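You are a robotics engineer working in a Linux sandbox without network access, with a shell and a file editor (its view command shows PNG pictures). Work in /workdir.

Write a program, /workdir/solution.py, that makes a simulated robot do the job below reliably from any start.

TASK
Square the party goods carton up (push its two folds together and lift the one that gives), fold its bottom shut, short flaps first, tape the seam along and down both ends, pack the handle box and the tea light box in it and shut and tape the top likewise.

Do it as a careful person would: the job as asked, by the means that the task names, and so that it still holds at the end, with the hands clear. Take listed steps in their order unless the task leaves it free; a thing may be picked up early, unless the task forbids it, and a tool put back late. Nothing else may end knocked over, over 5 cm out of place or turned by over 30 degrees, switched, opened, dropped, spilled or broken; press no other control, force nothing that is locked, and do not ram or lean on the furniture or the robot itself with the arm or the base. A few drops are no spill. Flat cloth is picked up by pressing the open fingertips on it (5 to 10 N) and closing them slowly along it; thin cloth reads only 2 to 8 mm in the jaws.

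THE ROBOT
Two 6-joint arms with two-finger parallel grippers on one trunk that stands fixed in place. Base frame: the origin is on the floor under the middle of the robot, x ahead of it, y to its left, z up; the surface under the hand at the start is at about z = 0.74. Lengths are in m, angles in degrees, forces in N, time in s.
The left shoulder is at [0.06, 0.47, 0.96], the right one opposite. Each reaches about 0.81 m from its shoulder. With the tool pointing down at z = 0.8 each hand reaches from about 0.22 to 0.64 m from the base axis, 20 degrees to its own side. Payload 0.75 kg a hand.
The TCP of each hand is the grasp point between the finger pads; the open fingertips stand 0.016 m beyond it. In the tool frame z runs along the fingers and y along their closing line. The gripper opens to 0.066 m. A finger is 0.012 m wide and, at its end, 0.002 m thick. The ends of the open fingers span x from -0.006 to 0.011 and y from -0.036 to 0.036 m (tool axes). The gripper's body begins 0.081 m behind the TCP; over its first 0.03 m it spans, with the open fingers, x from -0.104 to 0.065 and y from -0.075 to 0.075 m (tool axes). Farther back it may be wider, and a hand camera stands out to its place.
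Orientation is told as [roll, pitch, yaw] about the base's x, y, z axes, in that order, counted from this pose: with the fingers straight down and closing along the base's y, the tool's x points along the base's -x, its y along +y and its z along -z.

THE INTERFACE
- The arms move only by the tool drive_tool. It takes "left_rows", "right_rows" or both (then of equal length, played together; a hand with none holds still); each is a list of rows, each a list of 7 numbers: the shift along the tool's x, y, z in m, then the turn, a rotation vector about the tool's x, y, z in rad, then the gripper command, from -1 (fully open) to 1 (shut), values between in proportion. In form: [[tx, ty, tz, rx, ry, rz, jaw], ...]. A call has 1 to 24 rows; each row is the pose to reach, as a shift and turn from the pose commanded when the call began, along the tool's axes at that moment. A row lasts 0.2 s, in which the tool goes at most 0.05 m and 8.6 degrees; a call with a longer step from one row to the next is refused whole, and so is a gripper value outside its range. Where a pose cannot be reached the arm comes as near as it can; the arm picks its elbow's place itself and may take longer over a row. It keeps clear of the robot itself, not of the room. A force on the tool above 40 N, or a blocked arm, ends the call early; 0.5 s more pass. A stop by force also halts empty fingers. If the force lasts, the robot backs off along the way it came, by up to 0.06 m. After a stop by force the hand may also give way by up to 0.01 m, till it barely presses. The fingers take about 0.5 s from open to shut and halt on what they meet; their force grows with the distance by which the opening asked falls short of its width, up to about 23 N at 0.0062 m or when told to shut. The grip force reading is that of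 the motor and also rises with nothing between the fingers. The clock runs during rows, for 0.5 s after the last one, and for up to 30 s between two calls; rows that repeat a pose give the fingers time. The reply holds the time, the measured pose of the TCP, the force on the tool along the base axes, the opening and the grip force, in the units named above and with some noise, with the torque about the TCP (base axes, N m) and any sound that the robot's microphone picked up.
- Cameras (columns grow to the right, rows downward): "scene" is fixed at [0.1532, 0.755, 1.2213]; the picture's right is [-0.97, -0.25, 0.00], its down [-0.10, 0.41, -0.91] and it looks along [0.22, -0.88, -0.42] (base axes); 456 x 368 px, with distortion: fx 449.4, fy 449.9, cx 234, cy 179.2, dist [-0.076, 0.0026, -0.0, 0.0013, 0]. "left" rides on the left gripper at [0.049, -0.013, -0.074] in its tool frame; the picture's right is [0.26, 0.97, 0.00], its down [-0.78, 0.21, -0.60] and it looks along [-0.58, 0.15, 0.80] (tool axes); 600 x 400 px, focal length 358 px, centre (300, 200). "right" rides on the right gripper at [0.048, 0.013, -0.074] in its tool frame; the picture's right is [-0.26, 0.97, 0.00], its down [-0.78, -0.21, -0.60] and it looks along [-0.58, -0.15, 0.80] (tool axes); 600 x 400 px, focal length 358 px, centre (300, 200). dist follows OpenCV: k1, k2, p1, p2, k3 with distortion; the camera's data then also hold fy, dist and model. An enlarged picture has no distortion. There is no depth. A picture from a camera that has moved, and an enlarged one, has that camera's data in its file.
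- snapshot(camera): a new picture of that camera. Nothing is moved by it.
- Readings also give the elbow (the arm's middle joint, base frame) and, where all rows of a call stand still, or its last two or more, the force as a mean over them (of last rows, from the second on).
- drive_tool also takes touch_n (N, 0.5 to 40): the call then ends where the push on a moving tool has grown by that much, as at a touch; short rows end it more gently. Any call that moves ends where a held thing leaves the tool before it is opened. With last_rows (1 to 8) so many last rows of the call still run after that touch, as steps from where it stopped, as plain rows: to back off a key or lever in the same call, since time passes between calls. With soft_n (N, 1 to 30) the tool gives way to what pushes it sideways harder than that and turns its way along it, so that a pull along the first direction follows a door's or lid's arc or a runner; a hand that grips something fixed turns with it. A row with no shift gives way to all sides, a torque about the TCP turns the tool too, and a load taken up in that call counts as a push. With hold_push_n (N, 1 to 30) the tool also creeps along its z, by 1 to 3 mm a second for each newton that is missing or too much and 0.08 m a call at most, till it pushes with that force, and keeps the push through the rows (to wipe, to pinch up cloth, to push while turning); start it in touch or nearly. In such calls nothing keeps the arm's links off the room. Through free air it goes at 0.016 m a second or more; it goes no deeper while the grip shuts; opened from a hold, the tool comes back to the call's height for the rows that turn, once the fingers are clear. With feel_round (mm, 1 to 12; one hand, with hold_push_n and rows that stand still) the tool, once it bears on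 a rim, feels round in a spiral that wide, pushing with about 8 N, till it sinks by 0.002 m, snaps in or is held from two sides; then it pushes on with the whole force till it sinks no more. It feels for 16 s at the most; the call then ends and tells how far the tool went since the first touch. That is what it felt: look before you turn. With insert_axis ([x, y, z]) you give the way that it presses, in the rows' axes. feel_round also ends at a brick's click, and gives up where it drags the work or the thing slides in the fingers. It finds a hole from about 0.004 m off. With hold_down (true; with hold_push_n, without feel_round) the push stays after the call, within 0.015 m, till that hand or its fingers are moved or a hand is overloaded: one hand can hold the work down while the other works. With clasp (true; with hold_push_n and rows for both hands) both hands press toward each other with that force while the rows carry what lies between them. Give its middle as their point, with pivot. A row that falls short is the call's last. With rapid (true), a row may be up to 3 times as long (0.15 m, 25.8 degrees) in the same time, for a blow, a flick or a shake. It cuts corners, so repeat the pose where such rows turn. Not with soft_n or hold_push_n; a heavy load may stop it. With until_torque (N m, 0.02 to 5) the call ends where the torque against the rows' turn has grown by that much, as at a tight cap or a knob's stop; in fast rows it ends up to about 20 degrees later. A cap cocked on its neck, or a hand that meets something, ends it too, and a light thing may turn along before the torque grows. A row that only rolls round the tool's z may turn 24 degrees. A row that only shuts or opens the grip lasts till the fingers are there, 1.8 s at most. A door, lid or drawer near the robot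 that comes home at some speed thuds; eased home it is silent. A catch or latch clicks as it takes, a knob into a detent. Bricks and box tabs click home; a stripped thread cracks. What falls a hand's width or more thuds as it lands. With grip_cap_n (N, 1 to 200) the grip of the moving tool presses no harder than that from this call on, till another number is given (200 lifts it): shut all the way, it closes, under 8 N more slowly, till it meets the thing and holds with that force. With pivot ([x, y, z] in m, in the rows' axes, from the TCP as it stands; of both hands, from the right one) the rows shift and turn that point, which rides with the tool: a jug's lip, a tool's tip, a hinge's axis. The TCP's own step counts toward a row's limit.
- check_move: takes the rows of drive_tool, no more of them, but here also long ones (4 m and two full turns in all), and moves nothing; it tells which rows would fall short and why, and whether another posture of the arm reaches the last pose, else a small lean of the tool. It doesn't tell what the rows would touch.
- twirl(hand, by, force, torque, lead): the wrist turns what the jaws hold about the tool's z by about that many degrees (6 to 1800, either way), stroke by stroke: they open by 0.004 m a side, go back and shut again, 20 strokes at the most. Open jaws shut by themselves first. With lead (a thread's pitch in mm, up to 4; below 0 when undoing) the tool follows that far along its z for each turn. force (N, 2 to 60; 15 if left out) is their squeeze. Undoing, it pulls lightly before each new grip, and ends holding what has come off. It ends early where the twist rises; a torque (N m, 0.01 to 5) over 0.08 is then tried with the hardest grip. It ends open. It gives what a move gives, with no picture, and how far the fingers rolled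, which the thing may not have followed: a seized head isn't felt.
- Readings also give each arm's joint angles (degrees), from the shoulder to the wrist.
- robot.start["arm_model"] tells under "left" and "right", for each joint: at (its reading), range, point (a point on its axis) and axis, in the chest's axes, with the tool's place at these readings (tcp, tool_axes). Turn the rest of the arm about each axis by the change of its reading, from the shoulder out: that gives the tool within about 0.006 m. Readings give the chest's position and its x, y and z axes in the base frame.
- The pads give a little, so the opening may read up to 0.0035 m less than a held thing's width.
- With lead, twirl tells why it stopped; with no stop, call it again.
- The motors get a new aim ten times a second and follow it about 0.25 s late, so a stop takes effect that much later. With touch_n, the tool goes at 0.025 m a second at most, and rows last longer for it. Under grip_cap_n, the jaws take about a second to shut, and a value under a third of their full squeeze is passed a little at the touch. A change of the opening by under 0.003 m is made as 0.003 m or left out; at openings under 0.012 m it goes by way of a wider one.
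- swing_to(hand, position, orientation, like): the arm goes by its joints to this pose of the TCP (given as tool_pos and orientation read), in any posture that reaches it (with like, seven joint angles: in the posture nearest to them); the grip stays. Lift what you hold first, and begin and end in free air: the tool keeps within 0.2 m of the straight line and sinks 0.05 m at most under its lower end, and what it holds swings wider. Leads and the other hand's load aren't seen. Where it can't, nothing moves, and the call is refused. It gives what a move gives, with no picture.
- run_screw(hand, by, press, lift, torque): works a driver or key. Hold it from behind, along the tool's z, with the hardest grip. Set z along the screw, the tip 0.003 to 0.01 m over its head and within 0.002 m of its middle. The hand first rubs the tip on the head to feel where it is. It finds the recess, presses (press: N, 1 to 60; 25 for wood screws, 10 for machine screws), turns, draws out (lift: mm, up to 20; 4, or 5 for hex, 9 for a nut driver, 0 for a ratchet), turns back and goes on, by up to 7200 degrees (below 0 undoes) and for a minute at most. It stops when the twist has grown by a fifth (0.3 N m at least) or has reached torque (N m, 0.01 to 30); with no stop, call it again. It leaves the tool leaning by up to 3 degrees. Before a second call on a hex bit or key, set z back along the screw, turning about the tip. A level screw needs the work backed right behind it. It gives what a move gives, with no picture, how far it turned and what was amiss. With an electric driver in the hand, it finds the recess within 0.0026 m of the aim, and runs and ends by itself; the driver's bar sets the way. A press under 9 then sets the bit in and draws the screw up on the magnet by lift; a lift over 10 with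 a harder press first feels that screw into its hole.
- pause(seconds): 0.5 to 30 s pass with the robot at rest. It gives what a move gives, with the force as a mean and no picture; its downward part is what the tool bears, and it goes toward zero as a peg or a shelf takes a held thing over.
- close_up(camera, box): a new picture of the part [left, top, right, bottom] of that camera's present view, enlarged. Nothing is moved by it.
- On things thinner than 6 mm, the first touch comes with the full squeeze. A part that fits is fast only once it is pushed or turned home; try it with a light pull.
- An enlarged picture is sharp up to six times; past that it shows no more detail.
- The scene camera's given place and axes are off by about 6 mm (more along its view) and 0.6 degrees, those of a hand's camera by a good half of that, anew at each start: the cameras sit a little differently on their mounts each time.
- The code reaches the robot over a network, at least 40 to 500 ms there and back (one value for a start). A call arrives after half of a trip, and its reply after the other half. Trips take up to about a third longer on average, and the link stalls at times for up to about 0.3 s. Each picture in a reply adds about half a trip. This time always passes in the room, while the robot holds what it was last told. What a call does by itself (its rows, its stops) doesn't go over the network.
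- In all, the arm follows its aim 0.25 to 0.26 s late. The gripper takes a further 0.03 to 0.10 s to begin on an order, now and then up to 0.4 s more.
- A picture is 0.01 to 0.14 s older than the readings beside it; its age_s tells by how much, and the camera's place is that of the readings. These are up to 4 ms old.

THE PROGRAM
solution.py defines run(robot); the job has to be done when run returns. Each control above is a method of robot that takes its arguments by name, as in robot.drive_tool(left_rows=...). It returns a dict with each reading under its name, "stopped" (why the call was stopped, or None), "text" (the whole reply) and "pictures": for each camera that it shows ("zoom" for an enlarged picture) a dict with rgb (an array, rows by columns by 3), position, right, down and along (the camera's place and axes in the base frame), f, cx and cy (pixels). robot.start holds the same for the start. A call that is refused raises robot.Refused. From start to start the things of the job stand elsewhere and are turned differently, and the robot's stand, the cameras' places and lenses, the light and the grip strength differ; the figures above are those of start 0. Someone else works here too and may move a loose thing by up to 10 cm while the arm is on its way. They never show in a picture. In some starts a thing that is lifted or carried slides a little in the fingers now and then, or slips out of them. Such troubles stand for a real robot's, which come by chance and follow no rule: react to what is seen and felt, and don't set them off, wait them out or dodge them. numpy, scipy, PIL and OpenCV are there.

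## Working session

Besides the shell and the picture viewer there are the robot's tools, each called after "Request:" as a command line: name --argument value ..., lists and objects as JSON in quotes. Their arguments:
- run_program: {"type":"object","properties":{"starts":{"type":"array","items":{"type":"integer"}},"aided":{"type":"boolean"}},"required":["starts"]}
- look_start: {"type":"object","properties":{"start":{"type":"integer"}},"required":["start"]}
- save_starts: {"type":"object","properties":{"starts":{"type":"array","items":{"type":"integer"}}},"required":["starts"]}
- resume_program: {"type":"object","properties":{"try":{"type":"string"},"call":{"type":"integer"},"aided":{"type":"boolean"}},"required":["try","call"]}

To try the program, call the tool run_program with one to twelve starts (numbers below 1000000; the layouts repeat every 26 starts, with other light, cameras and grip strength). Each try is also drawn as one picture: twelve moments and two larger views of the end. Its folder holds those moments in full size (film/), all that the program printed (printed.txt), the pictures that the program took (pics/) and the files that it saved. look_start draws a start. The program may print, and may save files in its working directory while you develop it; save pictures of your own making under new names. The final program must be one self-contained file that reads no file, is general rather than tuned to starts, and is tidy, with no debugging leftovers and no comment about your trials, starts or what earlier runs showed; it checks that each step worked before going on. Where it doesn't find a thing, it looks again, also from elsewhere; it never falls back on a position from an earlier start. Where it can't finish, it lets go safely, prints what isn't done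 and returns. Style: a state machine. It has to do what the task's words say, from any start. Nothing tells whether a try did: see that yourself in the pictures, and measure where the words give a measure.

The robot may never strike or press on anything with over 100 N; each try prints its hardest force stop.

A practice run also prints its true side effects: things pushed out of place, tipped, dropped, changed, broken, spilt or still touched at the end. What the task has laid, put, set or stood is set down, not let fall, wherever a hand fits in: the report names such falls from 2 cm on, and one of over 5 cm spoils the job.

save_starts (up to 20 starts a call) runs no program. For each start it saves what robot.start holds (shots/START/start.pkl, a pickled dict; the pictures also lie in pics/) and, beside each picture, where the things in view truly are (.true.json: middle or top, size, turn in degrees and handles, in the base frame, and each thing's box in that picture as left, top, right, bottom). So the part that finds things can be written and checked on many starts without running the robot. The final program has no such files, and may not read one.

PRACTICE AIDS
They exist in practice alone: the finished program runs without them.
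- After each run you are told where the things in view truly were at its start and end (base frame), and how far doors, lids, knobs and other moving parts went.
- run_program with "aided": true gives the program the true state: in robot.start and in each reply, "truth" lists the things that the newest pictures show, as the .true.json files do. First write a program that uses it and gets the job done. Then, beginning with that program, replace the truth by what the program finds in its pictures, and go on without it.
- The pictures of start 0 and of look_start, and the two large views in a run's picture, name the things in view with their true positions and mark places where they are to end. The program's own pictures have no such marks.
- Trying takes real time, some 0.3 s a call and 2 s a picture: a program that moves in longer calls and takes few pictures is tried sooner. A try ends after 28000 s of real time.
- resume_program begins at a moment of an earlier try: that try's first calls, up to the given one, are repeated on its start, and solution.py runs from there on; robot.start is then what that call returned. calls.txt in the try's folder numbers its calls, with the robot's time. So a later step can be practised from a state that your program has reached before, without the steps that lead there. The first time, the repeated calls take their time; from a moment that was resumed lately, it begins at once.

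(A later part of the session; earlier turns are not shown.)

```bash
cd /workdir && wc -l src/*.py && cat src/e_gun.py
```

```text
   380 src/a_base.py
   593 src/b_eyes.py
   401 src/c_hands.py
   201 src/d_boxes.py
   402 src/e_gun.py
   445 src/f_job.py
   181 src/z_dev.py
    17 src/zz_exp.py
  2620 total


# ---------------------------------------------------------------------------- handling the tape gun

GUN_NOSE = 0.235
ROLLER_IN_HAND = vec(0.088, 0.036, 0.21)
NEAR_LEAN = 57
LEFT_HAND_AT, LAST_START = -0.041, -0.076
LOOSE_GRIP, LIGHT_GRIP = 5, 10


def hanging(yaw, tilt=10, skew=25):
    """The hand over the middle of the table, with the gun hanging from it as if it had been picked up at yaw."""
    return Pose(vec(0.42, -0.50, 1.08), leaning(yaw - 90, tilt, -90) @ rot_y(-skew), SHUT)


LEAST_YAW, TAPING_YAW = 17, 257
SKEWED = hanging(TAPING_YAW, 20, 32)
RAISED = SKEWED._replace(p=vec(0.39, -0.39, 1.21))
OPEN_TABLE = vec(0.42, -0.52, 0)
NEAREST = 0.235  # The robot's own frame keeps the fingers from coming nearer at the table's height.


def leaning_in(point, axes, rise, jaw):
    """A hand at point, drawn back by rise; far out it leans toward the open table, for its reach and the walls."""
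    inward = (OPEN_TABLE - point) * (1, 1, 0)
    tilt = np.interp(np.linalg.norm(inward), (0.15, 0.33), (0, 28))
    axes = turned(math.radians(tilt) * np.cross(UP, unit(inward))) @ axes
    return Pose(point + 0.018 * abs(axes[2, 1]) * UP - rise * axes[:, 2], axes, jaw)


def in_the_open(home, yaw):
    """A place for the gun where it can turn all the way round."""
    return Place(OPEN_TABLE[0], float(np.clip(home.y, -0.55, -0.47)), yaw)


def holds_gun(arms):
    return 0.018 < arms.width("right") < 0.03


def check_gun(arms):
    if not holds_gun(arms):
        raise Dropped("the tape gun is not in the hand")


class GunWork:
    """The moves that the right hand makes with the tape gun."""

    def __init__(self, arms, eyes):
        self.arms, self.eyes = arms, eyes
        self.lying = None

    @staticmethod
    def on_arc(gun, angle, rise=0.0, jaw=SHUT, roll=180):
        """The hand at the handle of the gun, tipped up by angle about its nose and turned if the wrist needs it."""
        handle = gun.point(*GUN_GRIP)
        yaw = max(gun.yaw, azimuth_of(handle - SHOULDER["right"]) + 9)
        along = GUN_NOSE * (1 - cosd(angle)) - GUN_GRIP[2] * sind(angle)
        z = GUN_NOSE * sind(angle) + GUN_GRIP[2] * cosd(angle)
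        return Pose(Place(*handle[:2], yaw).point(along, 0, TABLE + z + rise), leaning(yaw + 180, angle / 3, roll), jaw)

    def upright(self, gun, rise, jaw=OPEN):
        return self.on_arc(gun, 0, rise, jaw)

    @staticmethod
    def sliding_grasp(gun):
        """The way for the hand to take a lying gun's handle close to the roll, if there is one."""
        for roll in (0, 180):
            def grasp(place, rise, jaw=OPEN, roll=roll):
                point = place.point(-0.1, GUN_GRIP[1], TABLE + GUN_GRIP[2])
                return leaning_in(point, leaning(place.yaw + 180, 0, roll), rise, jaw)

            poses = [grasp(gun._replace(yaw=gun.yaw + doubt), rise) for doubt in (-8, 8) for rise in (0, 0.16)]
            if within_reach("right", *poses) and grasp(gun, 0).p[0] > NEAREST:
                return grasp
        return None

    def draw_out(self, gun):
        """Presses on the roll of a gun whose handle is out of reach and draws it toward the open table."""
        arms = self.arms
        start = vec(max(gun.x, NEAREST + 0.012), gun.y, TABLE + 2 * GUN_GRIP[2] + TIP[2])
        way = 0.12 * unit((OPEN_TABLE - start) * (1, 1, 0))

        def finger(share, rise):
            return shifted(leaning_in(start + share * way, leaning(0, 0, 90), 0, SHUT), rise * UP)

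        if start[0] - gun.x > 0.045 or not within_reach("right", finger(0, 0.1), finger(0, 0), finger(1, 0.1)):
            raise Trouble("the tape gun is out of reach")
        arms.swing(right=finger(0, 0.1))
        arms.move(right=finger(0, 0.03))
        for rise in np.arange(0.012, -0.04, -0.004):
            arms.move(right=finger(0, rise), step=0.01)
            if arms.force("right")[2] > 15:
                break
        arms.move(right=[finger(share, rise - 0.003 * share) for share in np.linspace(0, 1, 7)], step=0.012)
        arms.move(right=[finger(1, 0.03), finger(1, 0.1)], step=0.02)

    def hover(self, gun, side, grasp):
        """Looks at the lying gun from just over its handle; returns where it lies and the correction of the aim."""
        arms = self.arms
        arms.swing(right=grasp(gun, 0.16))
        for _ in range(4):
            arms.move(right=grasp(gun, 0.09))
            trim = arms.settle(right=grasp(gun, 0.09))["right"]
            before, gun = gun, self.eyes.gun_below(gun, side)
            if before.distance(gun) < 0.015:
                break
        return gun, trim

    def grip_handle(self, gun, trim, grasp):
        arms = self.arms
        arms.move(right=[shifted(grasp(gun, rise), trim) for rise in (0.05, 0.002)], step=0.015)
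        arms.grip("right", SHUT, hold=6, grip_cap_n=LOOSE_GRIP)
        check_gun(arms)

    def take(self, gun, trim):
        """Lifts the handle, so that the gun swings down in the loose grip, and then the whole gun."""
        arms = self.arms
        self.grip_handle(gun, trim, self.upright)
        self.lying = gun
        arms.move(right=[shifted(self.on_arc(gun, angle, 0.006), trim) for angle in range(5, 51, 5)],
                  step=0.015, hold=0)
        arms.grip("right", SHUT, grip_cap_n=200)
        arms.move(right=shifted(self.on_arc(gun, 60, 0.07), vec(-0.03, 0, 0)), step=0.02, turn=4)
        check_gun(arms)

    def put_back(self, gun, roller=ROLLER_IN_HAND, steep=58, roll=180):
        """Sets the gun's nose on the table and lowers the handle; roller tells how far it hangs out of the hand."""
        arms = self.arms
        slide = np.clip(math.hypot(roller[0], roller[2]) - (GUN_ROLLER - GUN_GRIP)[0], -0.03, 0.03)
        gun = Place(*gun.point(-slide)[:2], gun.yaw)
        arms.move(right=shifted(self.on_arc(gun, steep, 0.07, roll=roll), vec(-0.03, 0, 0)), step=0.025, turn=5)
        check_gun(arms)
        arms.move(right=self.on_arc(gun, steep, roll=roll), step=0.015, hold=0)
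        arms.move(right=[self.on_arc(gun, angle, 0.002 if angle else -0.002, roll=roll)
                         for angle in np.linspace(steep, 0, 10)[1:]], step=0.015, hold=2, grip_cap_n=LIGHT_GRIP)
        self.let_go()

    def let_go(self):
        self.arms.grip("right", OPEN, grip_cap_n=200)
        self.lying, hand = None, self.arms.command["right"]
        self.arms.move(right=drawn_in("right", shifted(hand, -0.14 * hand.R[:, 2])), step=0.025)

    def lay_down(self):
        """Lays a gun that the hand has just lifted where it was taken."""
        lying, self.lying = self.lying, None
        if lying and holds_gun(self.arms):
            self.put_back(lying)

    def slide(self, gun, trim, grasp, goal):
        """Slides the lying gun toward goal by its handle, as far as the wrist allows; it turns in the open."""
        goal = goal._replace(yaw=gun.yaw + wrap(goal.yaw - gun.yaw))
        stops = [gun, *[in_the_open(goal, end.yaw) for end in (gun, goal) if abs(goal.yaw - gun.yaw) > 30], goal]
        path = [shifted(grasp(gun, 0.002, SHUT), trim)]
        for (start, end), share in itertools.product(zip(stops, stops[1:]), np.linspace(0, 1, 13)[1:]):
            pose = shifted(grasp(start.toward(end, share), 0.002, SHUT), trim / 2)
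            if len(path) > 1 and not within_reach("right", path[-1], pose):
                break
            path.append(pose)
        self.grip_handle(gun, trim, grasp)
        self.arms.grip("right", SHUT, grip_cap_n=200)
        self.arms.move(right=path, step=0.012, turn=4)
        self.let_go()

    def tip_over(self, gun):
        """Pushes a gun that stands on its edge at the top of its roll, so that it comes to lie with the hub up."""
        for roll in (90, -90):
            path = [leaning_in(gun.point(0.01, across, TABLE + 0.1), leaning(gun.yaw, 0, roll), rise, OPEN)
                    for across, rise in ((0.085, 0.14), (0.085, 0), (-0.035, 0), (0.02, 0.14))]
            if within_reach("right", *path):
                self.arms.swing(right=path[0])
                self.arms.move(right=path[1:], step=0.012)
                return
        raise Trouble("the tape gun is out of reach")

    def turn_over(self, gun, trim):
        """Lifts a gun that lies with its hub down and lays it down the other way."""
        self.take(gun, trim)
        self.put_back(gun._replace(yaw=gun.yaw % 360 - 180), steep=74, roll=0)

    def turn(self, start, end):
        """Turns the gun between two yaws while it hangs plumb, so that its weight stays steady in the fingers."""
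        yaws = np.linspace(max(start, LEAST_YAW), max(end, LEAST_YAW), 2 + int(abs(end - start) / 20))
        self.arms.move(right=[hanging(yaw) for yaw in yaws], step=0.025, turn=5)

    def carry_out(self, gun):
        """Takes the gun toward the carton and lets it swing plumb under the skewed hand."""
        self.turn(gun.yaw, TAPING_YAW)
        self.arms.move(right=SKEWED, turn=5)
        self.arms.grip("right", SHUT, hold=4, grip_cap_n=LIGHT_GRIP)
        self.arms.grip("right", SHUT, grip_cap_n=200)
        self.arms.move(right=RAISED, step=0.025)

    def carry_back(self, gun):
        if self.arms.pose("right").p[1] > SKEWED.p[1] + 0.05:
            self.arms.move(right=RAISED, step=0.025, turn=5)
        self.turn(TAPING_YAW, gun.yaw)


class Taping:
    """One run of the held gun up the far wall, along the seam and down the near wall.

    A stage is the roller's aim along the seam, its height over the top, and the lean of the gun toward the near end.
    The tape is heard to rip off its roll as it sticks, some three times on the way over a wall.
    """

    def __init__(self, arms, eyes, carton, end, rips):
        self.arms, self.eyes, self.carton, self.end, self.rips = arms, eyes, carton, end, rips
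        self.roller, self.trim, self.drift = ROLLER_IN_HAND, np.zeros(3), np.zeros(2)
        self.along = self.first = self.depth = self.wall_at = self.edge_at = 0.0
        self.part, self.misses = "far", 0

    def pose(self, along, z, lean):
        """The hand's pose that has the gun hanging in the seam's plane at a stage."""
        skew = math.degrees(math.atan2(self.roller[0], self.roller[2]))
        offset = math.degrees(math.asin(unit(self.roller)[1]))
        aim = self.carton.point(*(vec(along, 0, TOP[self.end] + z) + self.trim))
        for more in range(16):
            axes = leaning(self.carton.yaw, lean + offset + more, -90) @ rot_y(-skew)
            pose = Pose(aim - axes @ self.roller, axes, SHUT)
            if stretch("right", pose) < 0.596:
                break
        return pose

    def read(self):
        """Where the arm's readings put the roller, in the carton's frame."""
        hand = self.arms.pose("right")
        return self.carton.local(hand.p + hand.R @ self.roller - TOP[self.end] * UP)

    def where(self):
        return self.read()[:2] + self.drift

    def go(self, along, z, lean):
        """Goes to a stage and returns the torque that pries the gun up."""
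        self.arms.move(right=self.pose(along, z, lean), step=0.01)
        self.rips[self.part] += "rip" in self.arms.listen()
        check_gun(self.arms)
        return self.arms.torque("right") @ heading(self.carton.yaw + 90)

    def line_up(self):
        """Brings the roller over the far end of the seam and measures where it is in the hand."""
        arms, hover = self.arms, vec(-0.165, 0, 0.032)
        arms.move(right=self.pose(-0.15, 0.06, 25), step=0.025, turn=5)
        for swing in (0, 12, -12, 0, 24, -24):
            arms.move(right=self.pose(hover[0], hover[2], 15), step=0.015, hold=2)
            check_gun(arms)
            hand, lag, before = arms.pose("right"), hover + self.trim - self.read(), self.roller
            try:
                seen = self.eyes.roller(self.carton, self.end, self.roller)
            except Unseen:
                self.roller, self.trim = rot_y(swing) @ ROLLER_IN_HAND, 0.01 * UP
                continue
            self.roller, self.trim = (seen - hand.p) @ hand.R, lag * (0.5, 1, 0.5)
            change = hand.R @ (self.roller - before) @ rot_z(self.carton.yaw)
            if np.linalg.norm(change / (0.025, 0.012, 0.018)) < 1:
                self.roller = 0.7 * self.roller + 0.3 * before
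                return
        raise Trouble("the roller is not found over the seam")

    def watch(self, find):
        """Learns from the left hand's picture how far the roller has drifted from the readings."""
        try:
            seen = find(self.carton, self.end, self.where()[0])
        except Unseen:
            self.misses += 1
            if self.misses > 2:
                raise
            return
        self.drift, self.misses = self.drift + np.clip(seen - self.where(), (-0.012, -0.03), (0.012, 0.03)), 0
        if abs(self.drift[1]) > 0.05:
            raise Trouble("the gun has slipped in the hand")

    def wall(self, part, roll):
        """Rolls over a wall, and again to either side till the tape was heard to stick there."""
        self.part = part
        for shift in (0, 0.011, -0.011, 0.022, -0.022):
            roll(shift)
            if self.rips[part] >= 3 or (self.rips[part] == 2 and shift < 0):
                break

    def up_far_wall(self, shift):
        """Rolls up the wall and on till the roller is felt to pass its edge, which tells the top's height.

        Down the wall the gun has to hang plumb, or its plate is in the way. The wrist has play, so the
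        roller only presses once the hand aims well into the carton, and then the arm gives sideways.
        """
        wall = -HALF_LENGTH - ROLLER_RADIUS

        def on_wall(carton, end, along):
            return vec(along, self.eyes.roller_ahead(carton, end, wall)[1])

        self.go(wall - 0.03, 0.025, 11)
        self.go(wall - 0.02, -0.054, 3)
        self.watch(self.eyes.roller_ahead)
        free, self.along = self.trim[1] + shift - self.where()[1], wall + 0.034
        self.trim[1] = free - 0.013
        for z, lean in ((-0.054, -5), (-0.038, -3), (-0.022, 0), (-0.009, 3)):
            for _ in range(4):
                torque = self.go(self.along, z, lean)
                self.watch(on_wall)
                off = self.where()[1] - shift
                self.trim[1] -= np.clip(0.8 * off, -0.012, 0.012)
                self.along = min(self.along + np.clip(0.012 * (0.95 - torque), -0.008, 0.008), wall + 0.08)
                if torque > 0.55 and abs(off) < 0.008:
                    break
        self.wall_at = self.read()[0]
        for z in np.arange(0.001, 0.052, 0.007):
            if self.go(self.along, z, 6 + 200 * z) < 0.1 and self.along - self.read()[0] < 0.012:
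                self.trim[1], self.edge_at = free - shift, self.read()[2]
                return
        raise Trouble("the roller does not pass the far wall's edge")

    def over_far_edge(self):
        """Tapes the first of the seam, as far as the left hand leaves room."""
        self.part, self.depth = "top", 0.004
        self.trim[2] += np.clip(0.6 * (self.edge_at - ROLLER_RADIUS - 0.001), -0.008, 0.008)
        self.first = float(np.clip(self.wall_at + 0.005, -0.115, LAST_START))
        self.go(self.first, ROLLER_RADIUS + 0.008, 12)
        self.watch(self.eyes.roller_ahead)
        self.set_down(self.first)
        self.roll_till(lambda: self.along >= LEFT_HAND_AT, self.eyes.roller_ahead, LEFT_HAND_AT)
        self.drift[0] = -0.022

    def on_top(self):
        lean = float(np.interp(self.along, (-0.08, -0.04, 0.1), (17, 19, NEAR_LEAN)))
        return self.along, np.interp(lean, (19, 40, NEAR_LEAN), (-0.008, -0.024, -0.027)) - self.depth, lean

    def set_down(self, along):
        """Lifts the roller, which does not shift sideways while it presses, and sets it down on the seam."""
        self.along, off = along, self.where()[1]
        lean = self.on_top()[2]
        self.go(along, ROLLER_RADIUS + 0.01, lean)
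        self.trim[1] -= off
        self.go(along, ROLLER_RADIUS + 0.008, lean)
        self.go(along + 0.016, ROLLER_RADIUS - 0.008, lean)
        self.along += 0.03

    def roll_till(self, arrived, find=None, limit=0.2):
        """Rolls along the top, with the torque showing a firm press and the roller on the seam."""
        for _ in range(24):
            self.along = min(self.along, limit)
            stage = self.on_top()
            torque = self.go(*stage)
            self.depth += np.clip(0.012 * (0.6 + 0.006 * stage[2] - torque), -0.006, 0.006)
            self.depth = float(np.clip(self.depth, -0.006, 0.03))
            if find:
                self.watch(find)
            lag, _, lift = self.read() - vec(self.along, 0, stage[1])
            if lag < -0.036 or (torque > 0.45 and lift < 0.008 and self.along < -0.05):
                self.first = min(self.first + 0.012, LAST_START)
                self.set_down(min(max(self.first, self.along - 0.03), limit - 0.03))
            elif abs(self.where()[1]) > 0.01:
                self.set_down(max(self.first, self.along - 0.05))
            else:
                self.trim[1] -= 0.5 * self.where()[1]
                if torque > 0.25 and arrived():
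                    return
                self.along += 0.017 * (torque > 0.25)
        raise Trouble("the roller does not get along the seam")

    def roll_to(self, goal, find=None):
        self.along += 0.017
        self.roll_till(lambda: self.where()[0] > goal, find)

    def off_near_edge(self):
        """Rolls on till the gun drops off the near edge, which draws the tape down the wall."""
        for _ in range(10):
            self.along += 0.008
            if self.go(*self.on_top()) < -0.1:
                return
        raise Trouble("the roller does not come to the carton's near edge")

    def up_near_wall(self, shift):
        """Presses the tape on low down, gently so that the carton stays, and rolls up and off the wall."""
        self.go(self.along, -0.02, NEAR_LEAN)
        self.trim[1] -= self.where()[1] - 0.008 - shift
        for along in self.along - np.arange(0.014, 0.1, 0.007):
            self.go(along, -0.02, NEAR_LEAN)
            if self.read()[0] - along > 0.011:
                break
        else:
            raise Trouble("the roller does not meet the near wall")
        wall = self.read()[0]
        for z in (-0.02, -0.034, *np.arange(-0.016, 0.05, 0.012)):
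            torque = self.go(wall - 0.021, z, NEAR_LEAN)
            if z > 0 and (self.rips["near"] >= 3 or torque > -0.7):
                break
        self.along = wall + 0.03
        self.go(self.along, z, NEAR_LEAN)

    def cut(self):
        """Draws the gun away till the tape breaks on its blade."""
        self.go(0.19, 0.07, 46)
        self.arms.move(right=self.pose(0.05, 0.1, 36), step=0.025, turn=5)

    def withdraw(self):
        """Takes the gun off the carton from wherever it is."""
        hand, (along, _, z) = self.arms.pose("right", SHUT), self.read()
        aside = shifted(hand, (z < 0.01) * math.copysign(0.03, along) * heading(self.carton.yaw))
        path = [drawn_in("right", pose) for pose in (aside, shifted(aside, max(0, 0.07 - z) * UP))]
        path = [pose for pose in path if posture("right", pose) is not None]
        self.arms.move(right=path + [RAISED], step=0.015, turn=5)
```

```bash
cd /workdir && cat src/f_job.py
```

```text
# ---------------------------------------------------------------------------- the job

WORK = {"bottom": Place(0.395, -0.045, 90), "top": Place(0.365, -0.045, 90)}
TAPING = {"bottom": Place(0.365, -0.125, 167), "top": Place(0.39, -0.11, 167)}
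TURNED_OVER = Place(0.365, -0.125, 177)
MOST_PAST = vec(0.015, 0.015, 8)
GUN_AREA, BLANK_AREA, BOX_AREA = vec(0.47, -0.61, TABLE), vec(0.40, -0.22, TABLE), vec(0.45, 0.14, TABLE)
FALLING_AREAS = ((vec(0.5, -0.3, TABLE), 100), (vec(0.6, -0.62, TABLE), -125), (vec(0.33, -0.55, TABLE), -125))
LOOKS = ((0, 0.56, vec(0, 0, 0)), (25, 0.6, vec(-0.02, 0.05, 0)), (-25, 0.52, vec(0.04, -0.05, 0)))
OPENINGS = (0.020, 0.0165, 0.0235)
STEPS = ("square the carton up", "fold the bottom shut", "tape the bottom", "pack the handle box",
         "pack the tea light box", "fold the top shut", "tape the top", "put the tape gun back")
MOST_VISITS, MOST_TROUBLES, MOST_PASSES, MOST_FETCHES = 18, 12, 4, 10


class Job:
    """The state machine. Each state returns the name of the next one, or None at the end."""

    def __init__(self, robot):
        self.arms = Arms(robot)
        self.eyes = Eyes(self.arms)
        self.work = CartonWork(self.arms)
        self.box_work = BoxWork(self.arms, self.eyes)
        self.gun_work = GunWork(self.arms, self.eyes)
        self.taping = None
        self.end = "bottom"
        self.carton = self.gun = self.gun_home = self.blank_goal = None
        self.gun_side, self.gun_fell, self.after_gun = HUB_UP, False, "take_gun"
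        self.boxes, self.parked, self.steered, self.folding_order = {}, set(), {}, HANDS
        self.done, self.visits, self.bends = set(), Counter(), Counter()
        self.rips = {end: Counter() for end in RIM}
        self.state = self.failed = "survey"

    def run(self):
        while self.state:
            self.step()
        missing = [step for step in STEPS if step not in self.done]
        print("Not done: " + "; ".join(missing) if missing else "The carton is packed, shut and taped.")

    def step(self):
        state = self.state
        self.visits[self.end, state] += 1
        if self.visited(state) > (MOST_TROUBLES if state == "recover" else MOST_VISITS):
            self.state = "give_up"
            return
        try:
            self.state = getattr(self, state)()
        except Trouble as trouble:
            print(f"{state}: {trouble}")
            self.failed = self.failed if state == "recover" else state
            self.state = None if state == "give_up" else "recover"

    def visited(self, state):
        return self.visits[self.end, state]

    def to_pack(self):
        return [name for name in BOX_SIZES if "pack the " + name not in self.done]

    # ------------------------------------------------------------------------ looking

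    def see(self, target, find, hands=HANDS, azimuth=100):
        """Turns the hands' cameras on target and calls find; where that fails, looks from elsewhere."""
        for turn, distance, shift in LOOKS:
            self.arms.swing(**{hand: viewpoint(hand, target + shift, azimuth + turn, distance) for hand in hands})
            try:
                return find()
            except Unseen as unseen:
                last = unseen
        raise last

    def see_gun(self):
        """Looks where the gun should be. A fallen one is looked for all about, and then looked at squarely."""
        def look(target, azimuth):
            self.gun, self.gun_side = self.see(target, lambda: self.eyes.gun(self.gun_fell), ("right",), azimuth)

        target = self.gun.point(-0.03, z=TABLE) if self.gun else GUN_AREA
        for target, azimuth in [(target, -125), *FALLING_AREAS * self.gun_fell]:
            with contextlib.suppress(Unseen):
                look(target, azimuth)
                if self.gun_fell and np.linalg.norm(self.gun.point(z=TABLE) - target) > 0.1:
                    look(self.gun.point(-0.03, z=TABLE), -125 if self.gun.y < -0.38 else 100)
                return self.gun
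        self.gun_fell = True
        raise Unseen("the tape gun is not seen")

    def see_box(self, name):
        self.boxes.update(self.see(self.boxes[name].point(z=TABLE),
                                   lambda: self.eyes.boxes([name], ("left", "scene")), ("left",)))
        return self.boxes[name]

    def see_lying(self):
        target = self.carton.point(-0.05, z=TABLE + 0.04) if self.carton else BLANK_AREA
        self.carton, opening = self.see(target, lambda: self.eyes.lying(flat=not self.visited("square_up")))
        return opening

    def see_standing(self, *stages, hands=HANDS):
        seen = self.see(self.carton.point(z=RIM[self.end] - 0.06),
                        lambda: self.eyes.standing(self.carton, self.end, stages, hands + ("scene",)), hands)
        self.carton = seen.place
        return seen

    # ------------------------------------------------------------------------ making ready

    def survey(self):
        self.gun_home = self.see_gun()
        self.blank_goal = Place(0.39, max(-0.09, self.gun.y + 0.503), 90)
        return "make_room"

    def make_room(self):
        """Moves each box that lies in the way, or where it cannot be taken for packing, to the left."""
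        self.boxes = self.see(BOX_AREA, lambda: self.eyes.boxes(BOX_SIZES))
        for name in sorted(self.boxes, key=lambda name: self.boxes[name].x):
            room = self.outline(name)[:, 1].min() - self.blank_goal.y
            least, doubt = (0.235, 0) if name in self.parked else (0.26, DOUBT)
            if room < least or not packing_grasp(name, self.boxes[name], doubt):
                self.park(name)
                return "make_room"
        return "place_blank"

    def outline(self, name):
        return self.boxes[name].corners(*BOX_SIZES[name][:2])

    def park(self, name):
        place, others = self.boxes[name], [self.outline(other) for other in self.to_pack() if other != name]
        slots = [Place(x, self.blank_goal.y + y, 0) for y in (0.305, 0.345, 0.385)
                 for x in (0.365, 0.55, 0.34, 0.58, 0.61, 0.46)]
        slots = [slot._replace(yaw=turn) for slot in slots for turn in (0, 180) if packing_grasp(name, slot, DOUBT)
                 and all(gap_between(slot.corners(*BOX_SIZES[name][:2]), other) > 0.03 for other in others)]
        for grasp, doubt in PARKING_GRASPS:
            level = grasp._replace(roll=0, skew=0)
            if can_grasp(name, place, grasp, doubt):
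                for slot in (slot for slot in slots if can_grasp(name, slot, level)):
                    print("park", name, place, grasp, slot)  # DEV
                    self.box_work.pick(name, place, grasp)
                    self.box_work.put(slot, level)
                    self.boxes[name] = slot
                    self.parked.add(name)
                    return
        raise Trouble(f"the {name} cannot be moved out of the way")

    def place_blank(self):
        """Slides the flat carton to where both hands reach its folds."""
        goal = self.blank_goal
        if self.see_lying() > 45:
            return "stand_up"
        if self.carton.distance(goal) < 0.02 and abs(self.carton.yaw - goal.yaw) < 7:
            return "square_up"
        if self.work.drag(self.carton, goal, {"left": 0.07, "right": -0.2}):
            self.carton = goal
            return "place_blank"
        nearer = Place(min(self.carton.x, goal.x), goal.y, self.carton.yaw)
        if self.work.drag(self.carton, nearer, {"right": BLANK_MIDDLE}):
            self.carton = nearer
            return "place_blank"
        raise Trouble("the flat carton is out of reach")

    # ------------------------------------------------------------------------ shaping the carton

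    def square_up(self):
        self.work.raise_fold(self.carton, OPENINGS[(self.visited("square_up") - 1) % len(OPENINGS)])
        return "stand_up"

    def stand_up(self):
        """Rolls the opened carton off its side, so that it stands with its bottom up."""
        opening = self.see_lying()
        if opening < 45:
            return "place_blank"
        self.done.add("square the carton up")
        middle = Place(*self.carton.point(-HALF_WIDTH * cosd(opening))[:2], self.carton.yaw)
        self.work.roll(middle, WORK["bottom"], STAND_UP)
        self.carton = WORK["bottom"]
        return "check_standing"

    def check_standing(self):
        stands = self.see(self.carton.point(z=TABLE + 0.1), lambda: self.eyes.stands(self.carton))
        return "break_short_flaps" if stands else "stand_up"

    def break_creases(self, flaps, goal):
        """Bends a pair of flaps in and notes whether they were felt to give; tells whether they jammed."""
        fresh = not self.bends[self.end, flaps.wall] and self.visits[self.end, "missed"] < 2
        self.visits[self.end, "missed"] += fresh
        held_back = self.work.bend_flaps(flaps, self.carton, goal, RIM[self.end], fresh)
        self.visits[self.end, "missed"] = 0
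        self.bends[self.end, flaps.wall] += (held_back < GIVEN) + (held_back < JAMMED or self.end == "bottom")
        self.carton = goal
        return held_back > JAMMED

    def broken(self, flaps, angle):
        """Whether flaps that are seen to lean in by angle are past their first resistance."""
        return self.bends[self.end, flaps.wall] >= (2 if angle > 10 else 4)

    def break_short_flaps(self):
        """Gets the carton square, to where both hands work on it, and its short flaps past their first resistance."""
        seen = self.see_standing(UPRIGHT, *[BROKEN] * (self.visited("break_short_flaps") > 1))
        if not self.steer_to(WORK[self.end], seen, 0.07):
            return "break_short_flaps"
        if self.broken(SHORT_FLAPS, seen.short_flaps[1]):
            return "crease_short_flaps"
        jammed = self.break_creases(SHORT_FLAPS, WORK[self.end])
        return "spread_long_flaps" if jammed and self.end == "top" else "break_short_flaps"

    def crease_short_flaps(self):
        self.work.crease_short_flaps(self.carton, RIM[self.end])
        self.bends[self.end, "down"] += 1
        return "check_short_flaps"

    def check_short_flaps(self):
        """The short flaps have to be seen to stay down, or to have been felt twice against their walls."""
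        self.carton, down = self.see(self.carton.point(z=RIM[self.end] - 0.06),
                                     lambda: self.eyes.short_flaps(self.carton, self.end))
        return "turn_for_taping" if self.bends[self.end, "down"] >= (1 if down else 2) else "crease_short_flaps"

    def steer_to(self, goal, seen, within):
        """Takes the carton to goal, by a long flap while these stand up; tells whether it was there already.

        The hands truly lie a little off their readings, so each further go aims past the goal by what the last missed.
        """
        aim, goes = self.steered.pop(goal, (goal, 0))
        miss, within = vec(*goal) - seen.place, within * (1 + 0.15 * goes)
        if math.hypot(*miss[:2]) < within and abs(miss[2]) < 400 * within:
            return True
        if goes:
            aim = Place(*(vec(*goal) + np.clip(vec(*aim) - goal + 0.7 * miss, -MOST_PAST, MOST_PAST)))
        if self.bends[self.end, LONG_FLAPS.wall]:
            self.work.roll(seen.place, aim, CARRY_LEVEL[self.end])
        else:
            self.work.steer(seen.place, aim, RIM[self.end])
        self.carton, self.steered[goal] = aim, (aim, goes + 1)
        return False

    def turn_for_taping(self):
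        """Turns the seam's line toward the robot and takes the long flaps past their first resistance."""
        bends = self.bends[self.end, LONG_FLAPS.wall]
        seen = self.see_standing(CREASED, *[AJAR, SPRUNG] * (bends > 0), *[CLOSED] * bool(self.rips[self.end]))
        self.bends[self.end, LONG_FLAPS.wall] = max(bends, int(max(seen.long_flaps) > 22))
        if not self.steer_to(TAPING[self.end], seen, 0.04 if self.rips[self.end] else 0.025):
            return "turn_for_taping"
        if self.broken(LONG_FLAPS, min(seen.long_flaps)):
            self.folding_order = HANDS if seen.long_flaps[1] > seen.long_flaps[0] + 4 else HANDS[::-1]
            return "fold_long_flaps"
        self.break_creases(LONG_FLAPS, TAPING[self.end])
        return "turn_for_taping"

    def fold_long_flaps(self):
        before = self.carton
        self.work.shut_long_flaps(before, RIM[self.end], self.folding_order)
        if self.see_standing(CLOSED, SPRUNG, hands=("right",)).place.distance(before) > 0.045:
            raise Trouble("the carton has slid away under the hands")
        if not self.eyes.seam_closed(self.carton, self.end):
            raise Trouble("a long flap has escaped the hand")
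        self.done.add(f"fold the {self.end} shut")
        return "take_gun"

    # ------------------------------------------------------------------------ taping

    def take_gun(self):
        """The gun's home is where it was found, or where someone else has since moved it."""
        work, self.after_gun = self.gun_work, "take_gun"
        self.see_gun()
        if self.gun_side != HUB_UP:
            raise Trouble("the tape gun does not lie with its hub up")
        self.gun, trim = work.hover(self.gun, HUB_UP, work.upright)
        if not self.gun_fell and (self.taping is None or self.gun.distance(self.gun_home) > 0.05):
            self.gun_home = self.gun
        self.done.discard("put the tape gun back")
        self.taping = Taping(self.arms, self.eyes, self.carton, self.end, self.rips[self.end])
        work.take(self.gun, trim)
        work.carry_out(self.gun)
        work.lying, self.after_gun = None, "check_tape"
        return "tape_far_end"

    def tape_far_end(self):
        """Tapes up the far wall and on to the seam, till the tape holds the flaps for the left hand."""
        taping = self.taping
        taping.line_up()
        taping.wall("far", taping.up_far_wall)
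        taping.over_far_edge()
        if not taping.rips["top"] and taping.rips["far"] <= 3:
            raise Trouble("the tape has not stuck on the seam")
        return "tape_seam"

    def tape_seam(self):
        self.work.lift_left()
        self.work.watch_from_left(self.carton, TOP[self.end])
        self.taping.watch(self.eyes.roller_on_top)
        self.taping.roll_to(0.025, self.eyes.roller_on_top)
        self.work.steady(self.carton, TOP[self.end])
        self.taping.roll_to(0.085)
        return "tape_near_end"

    def tape_near_end(self):
        self.taping.off_near_edge()
        self.taping.wall("near", self.taping.up_near_wall)
        self.taping.cut()
        self.work.lift_left()
        return "return_gun"

    def return_gun(self):
        self.gun_work.carry_back(self.gun_home)
        self.gun_work.put_back(self.gun_home, self.taping.roller)
        self.gun = self.gun_home
        return "check_gun_home"

    def gun_at(self, place):
        return self.gun.distance(place) < 0.03 and abs(wrap(self.gun.yaw - place.yaw)) < 15

    def check_gun_home(self):
        if self.visited("fetch_gun") >= MOST_FETCHES:
            return self.after_gun
        self.see_gun()
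        if self.gun_side != HUB_UP or not self.gun_at(self.gun_home):
            return "fetch_gun"
        return "gun_is_home"

    def fetch_gun(self):
        """Makes one move toward getting the gun home. The look from afar is rough, so it looks from close by first."""
        work, side = self.gun_work, self.gun_side
        if side == ON_EDGE:
            work.tip_over(self.gun)
            return "check_gun_home"
        goal = self.gun_home if side == HUB_UP else in_the_open(self.gun_home, self.gun_home.yaw + 180)
        if side == HUB_DOWN and self.gun.distance(goal) < 0.06 and abs(wrap(self.gun.yaw - goal.yaw)) < 40:
            work.turn_over(*work.hover(self.gun._replace(yaw=self.gun.yaw % 360), side, work.upright))
            return "check_gun_home"
        grasp = work.sliding_grasp(self.gun)
        if grasp:
            self.gun, trim = work.hover(self.gun, side, grasp)
            if side == HUB_UP and self.gun_at(goal):
                self.arms.move(right=grasp(self.gun, 0.16))
                return "gun_is_home"
        if grasp and work.sliding_grasp(self.gun):
            work.slide(self.gun, trim, grasp, goal)
            self.gun = goal
        else:
            work.draw_out(self.gun)
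        return "check_gun_home"

    def gun_is_home(self):
        self.done.add("put the tape gun back")
        self.gun_fell = False
        return self.after_gun

    def check_tape(self):
        """The flaps have to lie flat, the seam has to look taped, and the tape must have been heard on both walls."""
        rips, flat = self.rips[self.end], min(self.see_standing(CLOSED, SPRUNG).long_flaps) > 70
        print("rips", dict(rips))  # DEV
        if min(rips["far"], rips["near"]) >= 2:
            self.work.watch_from_left(self.carton, TOP[self.end])
            with contextlib.suppress(Unseen):
                if self.eyes.bare_seam(self.carton, self.end) < 0.008:
                    self.done.add(f"tape the {self.end}")
                    flat = True
        if not flat:
            self.done.discard(f"fold the {self.end} shut")
        if f"tape the {self.end}" not in self.done and self.visited("check_tape") < MOST_PASSES:
            return "turn_for_taping"
        return "turn_over" if flat and self.end == "bottom" else None

    # ------------------------------------------------------------------------ packing

    def turn_over(self):
        self.work.roll(self.see_standing(CLOSED, SPRUNG).place, TURNED_OVER, TURN_OVER)
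        self.carton, self.end = TURNED_OVER, "top"
        return "spread_long_flaps"

    def spread_long_flaps(self):
        """The carton has stood on these flaps, and one that leans in bars the short flaps' way."""
        if not self.steer_to(TURNED_OVER, self.see_standing(UPRIGHT), 0.05):
            return "spread_long_flaps"
        self.work.bend_flaps(SPREADING, self.carton, TURNED_OVER, RIM["top"], fresh=False)
        self.carton = TURNED_OVER
        return "turn_back"

    def turn_back(self):
        if not self.steer_to(WORK["top"], self.see_standing(UPRIGHT), 0.015):
            return "turn_back"
        return "pack" if self.to_pack() else "break_short_flaps"

    def pack(self):
        name = self.to_pack()[0]
        carton, place = self.see_standing(UPRIGHT).place, self.see_box(name)
        self.visits[self.end, name] += 1
        grasp = packing_grasp(name, place, DOUBT) or (self.visited(name) < 3 and packing_grasp(name, place))
        if not grasp:
            self.park(name)
            self.visits[self.end, name] = 0
            return "pack"
        self.box_work.pick(name, place, grasp)
        self.box_work.pack(carton, PACKING_LEAN if len(self.to_pack()) == 2 else -PACKING_LEAN)
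        return "check_packed"

    def check_packed(self):
        name = self.to_pack()[0]
        self.box_work.look_into(self.carton)
        if self.eyes.packed(name, self.carton):
            self.done.add("pack the " + name)
        return "pack" if self.to_pack() else "break_short_flaps"

    # ------------------------------------------------------------------------ when something goes wrong

    def free_hands(self):
        """Sets down what the hands hold, but for a gun that is already over the carton, and lifts them clear.

        While the right hand is still to take the gun, the left one stays on the flaps and renews its press.
        """
        self.box_work.set_down()
        self.gun_work.lay_down()
        if self.failed in FETCHING_STATES and self.after_gun == "take_gun":
            self.work.press()
            self.arms.retreat(("right",))
        elif self.failed not in GUN_STATES or not holds_gun(self.arms):
            self.arms.retreat()
        elif self.failed != "return_gun":
            self.taping.withdraw()
            self.arms.retreat(("left",))

    def recover(self):
        """Frees the hands and names the state that takes the failed one up again."""
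        self.free_hands()
        if self.failed in GUN_STATES and holds_gun(self.arms):
            return "return_gun"
        if self.failed in GUN_STATES + FETCHING_STATES:
            self.gun_fell = True
            return "check_gun_home"
        return RESUMING.get(self.failed, self.failed)

    def give_up(self):
        with contextlib.suppress(Trouble):
            self.free_hands()
        if self.failed in GUN_STATES and holds_gun(self.arms):
            self.return_gun()
        self.arms.retreat()
        return None


GUN_STATES = ("tape_far_end", "tape_seam", "tape_near_end", "return_gun")
FETCHING_STATES = ("take_gun", "check_gun_home", "fetch_gun")
RESUMING = {"square_up": "place_blank", "stand_up": "check_standing", "crease_short_flaps": "check_short_flaps",
            "fold_long_flaps": "turn_for_taping", "pack": "check_packed"}


def run(robot):
    Job(robot).run()
```

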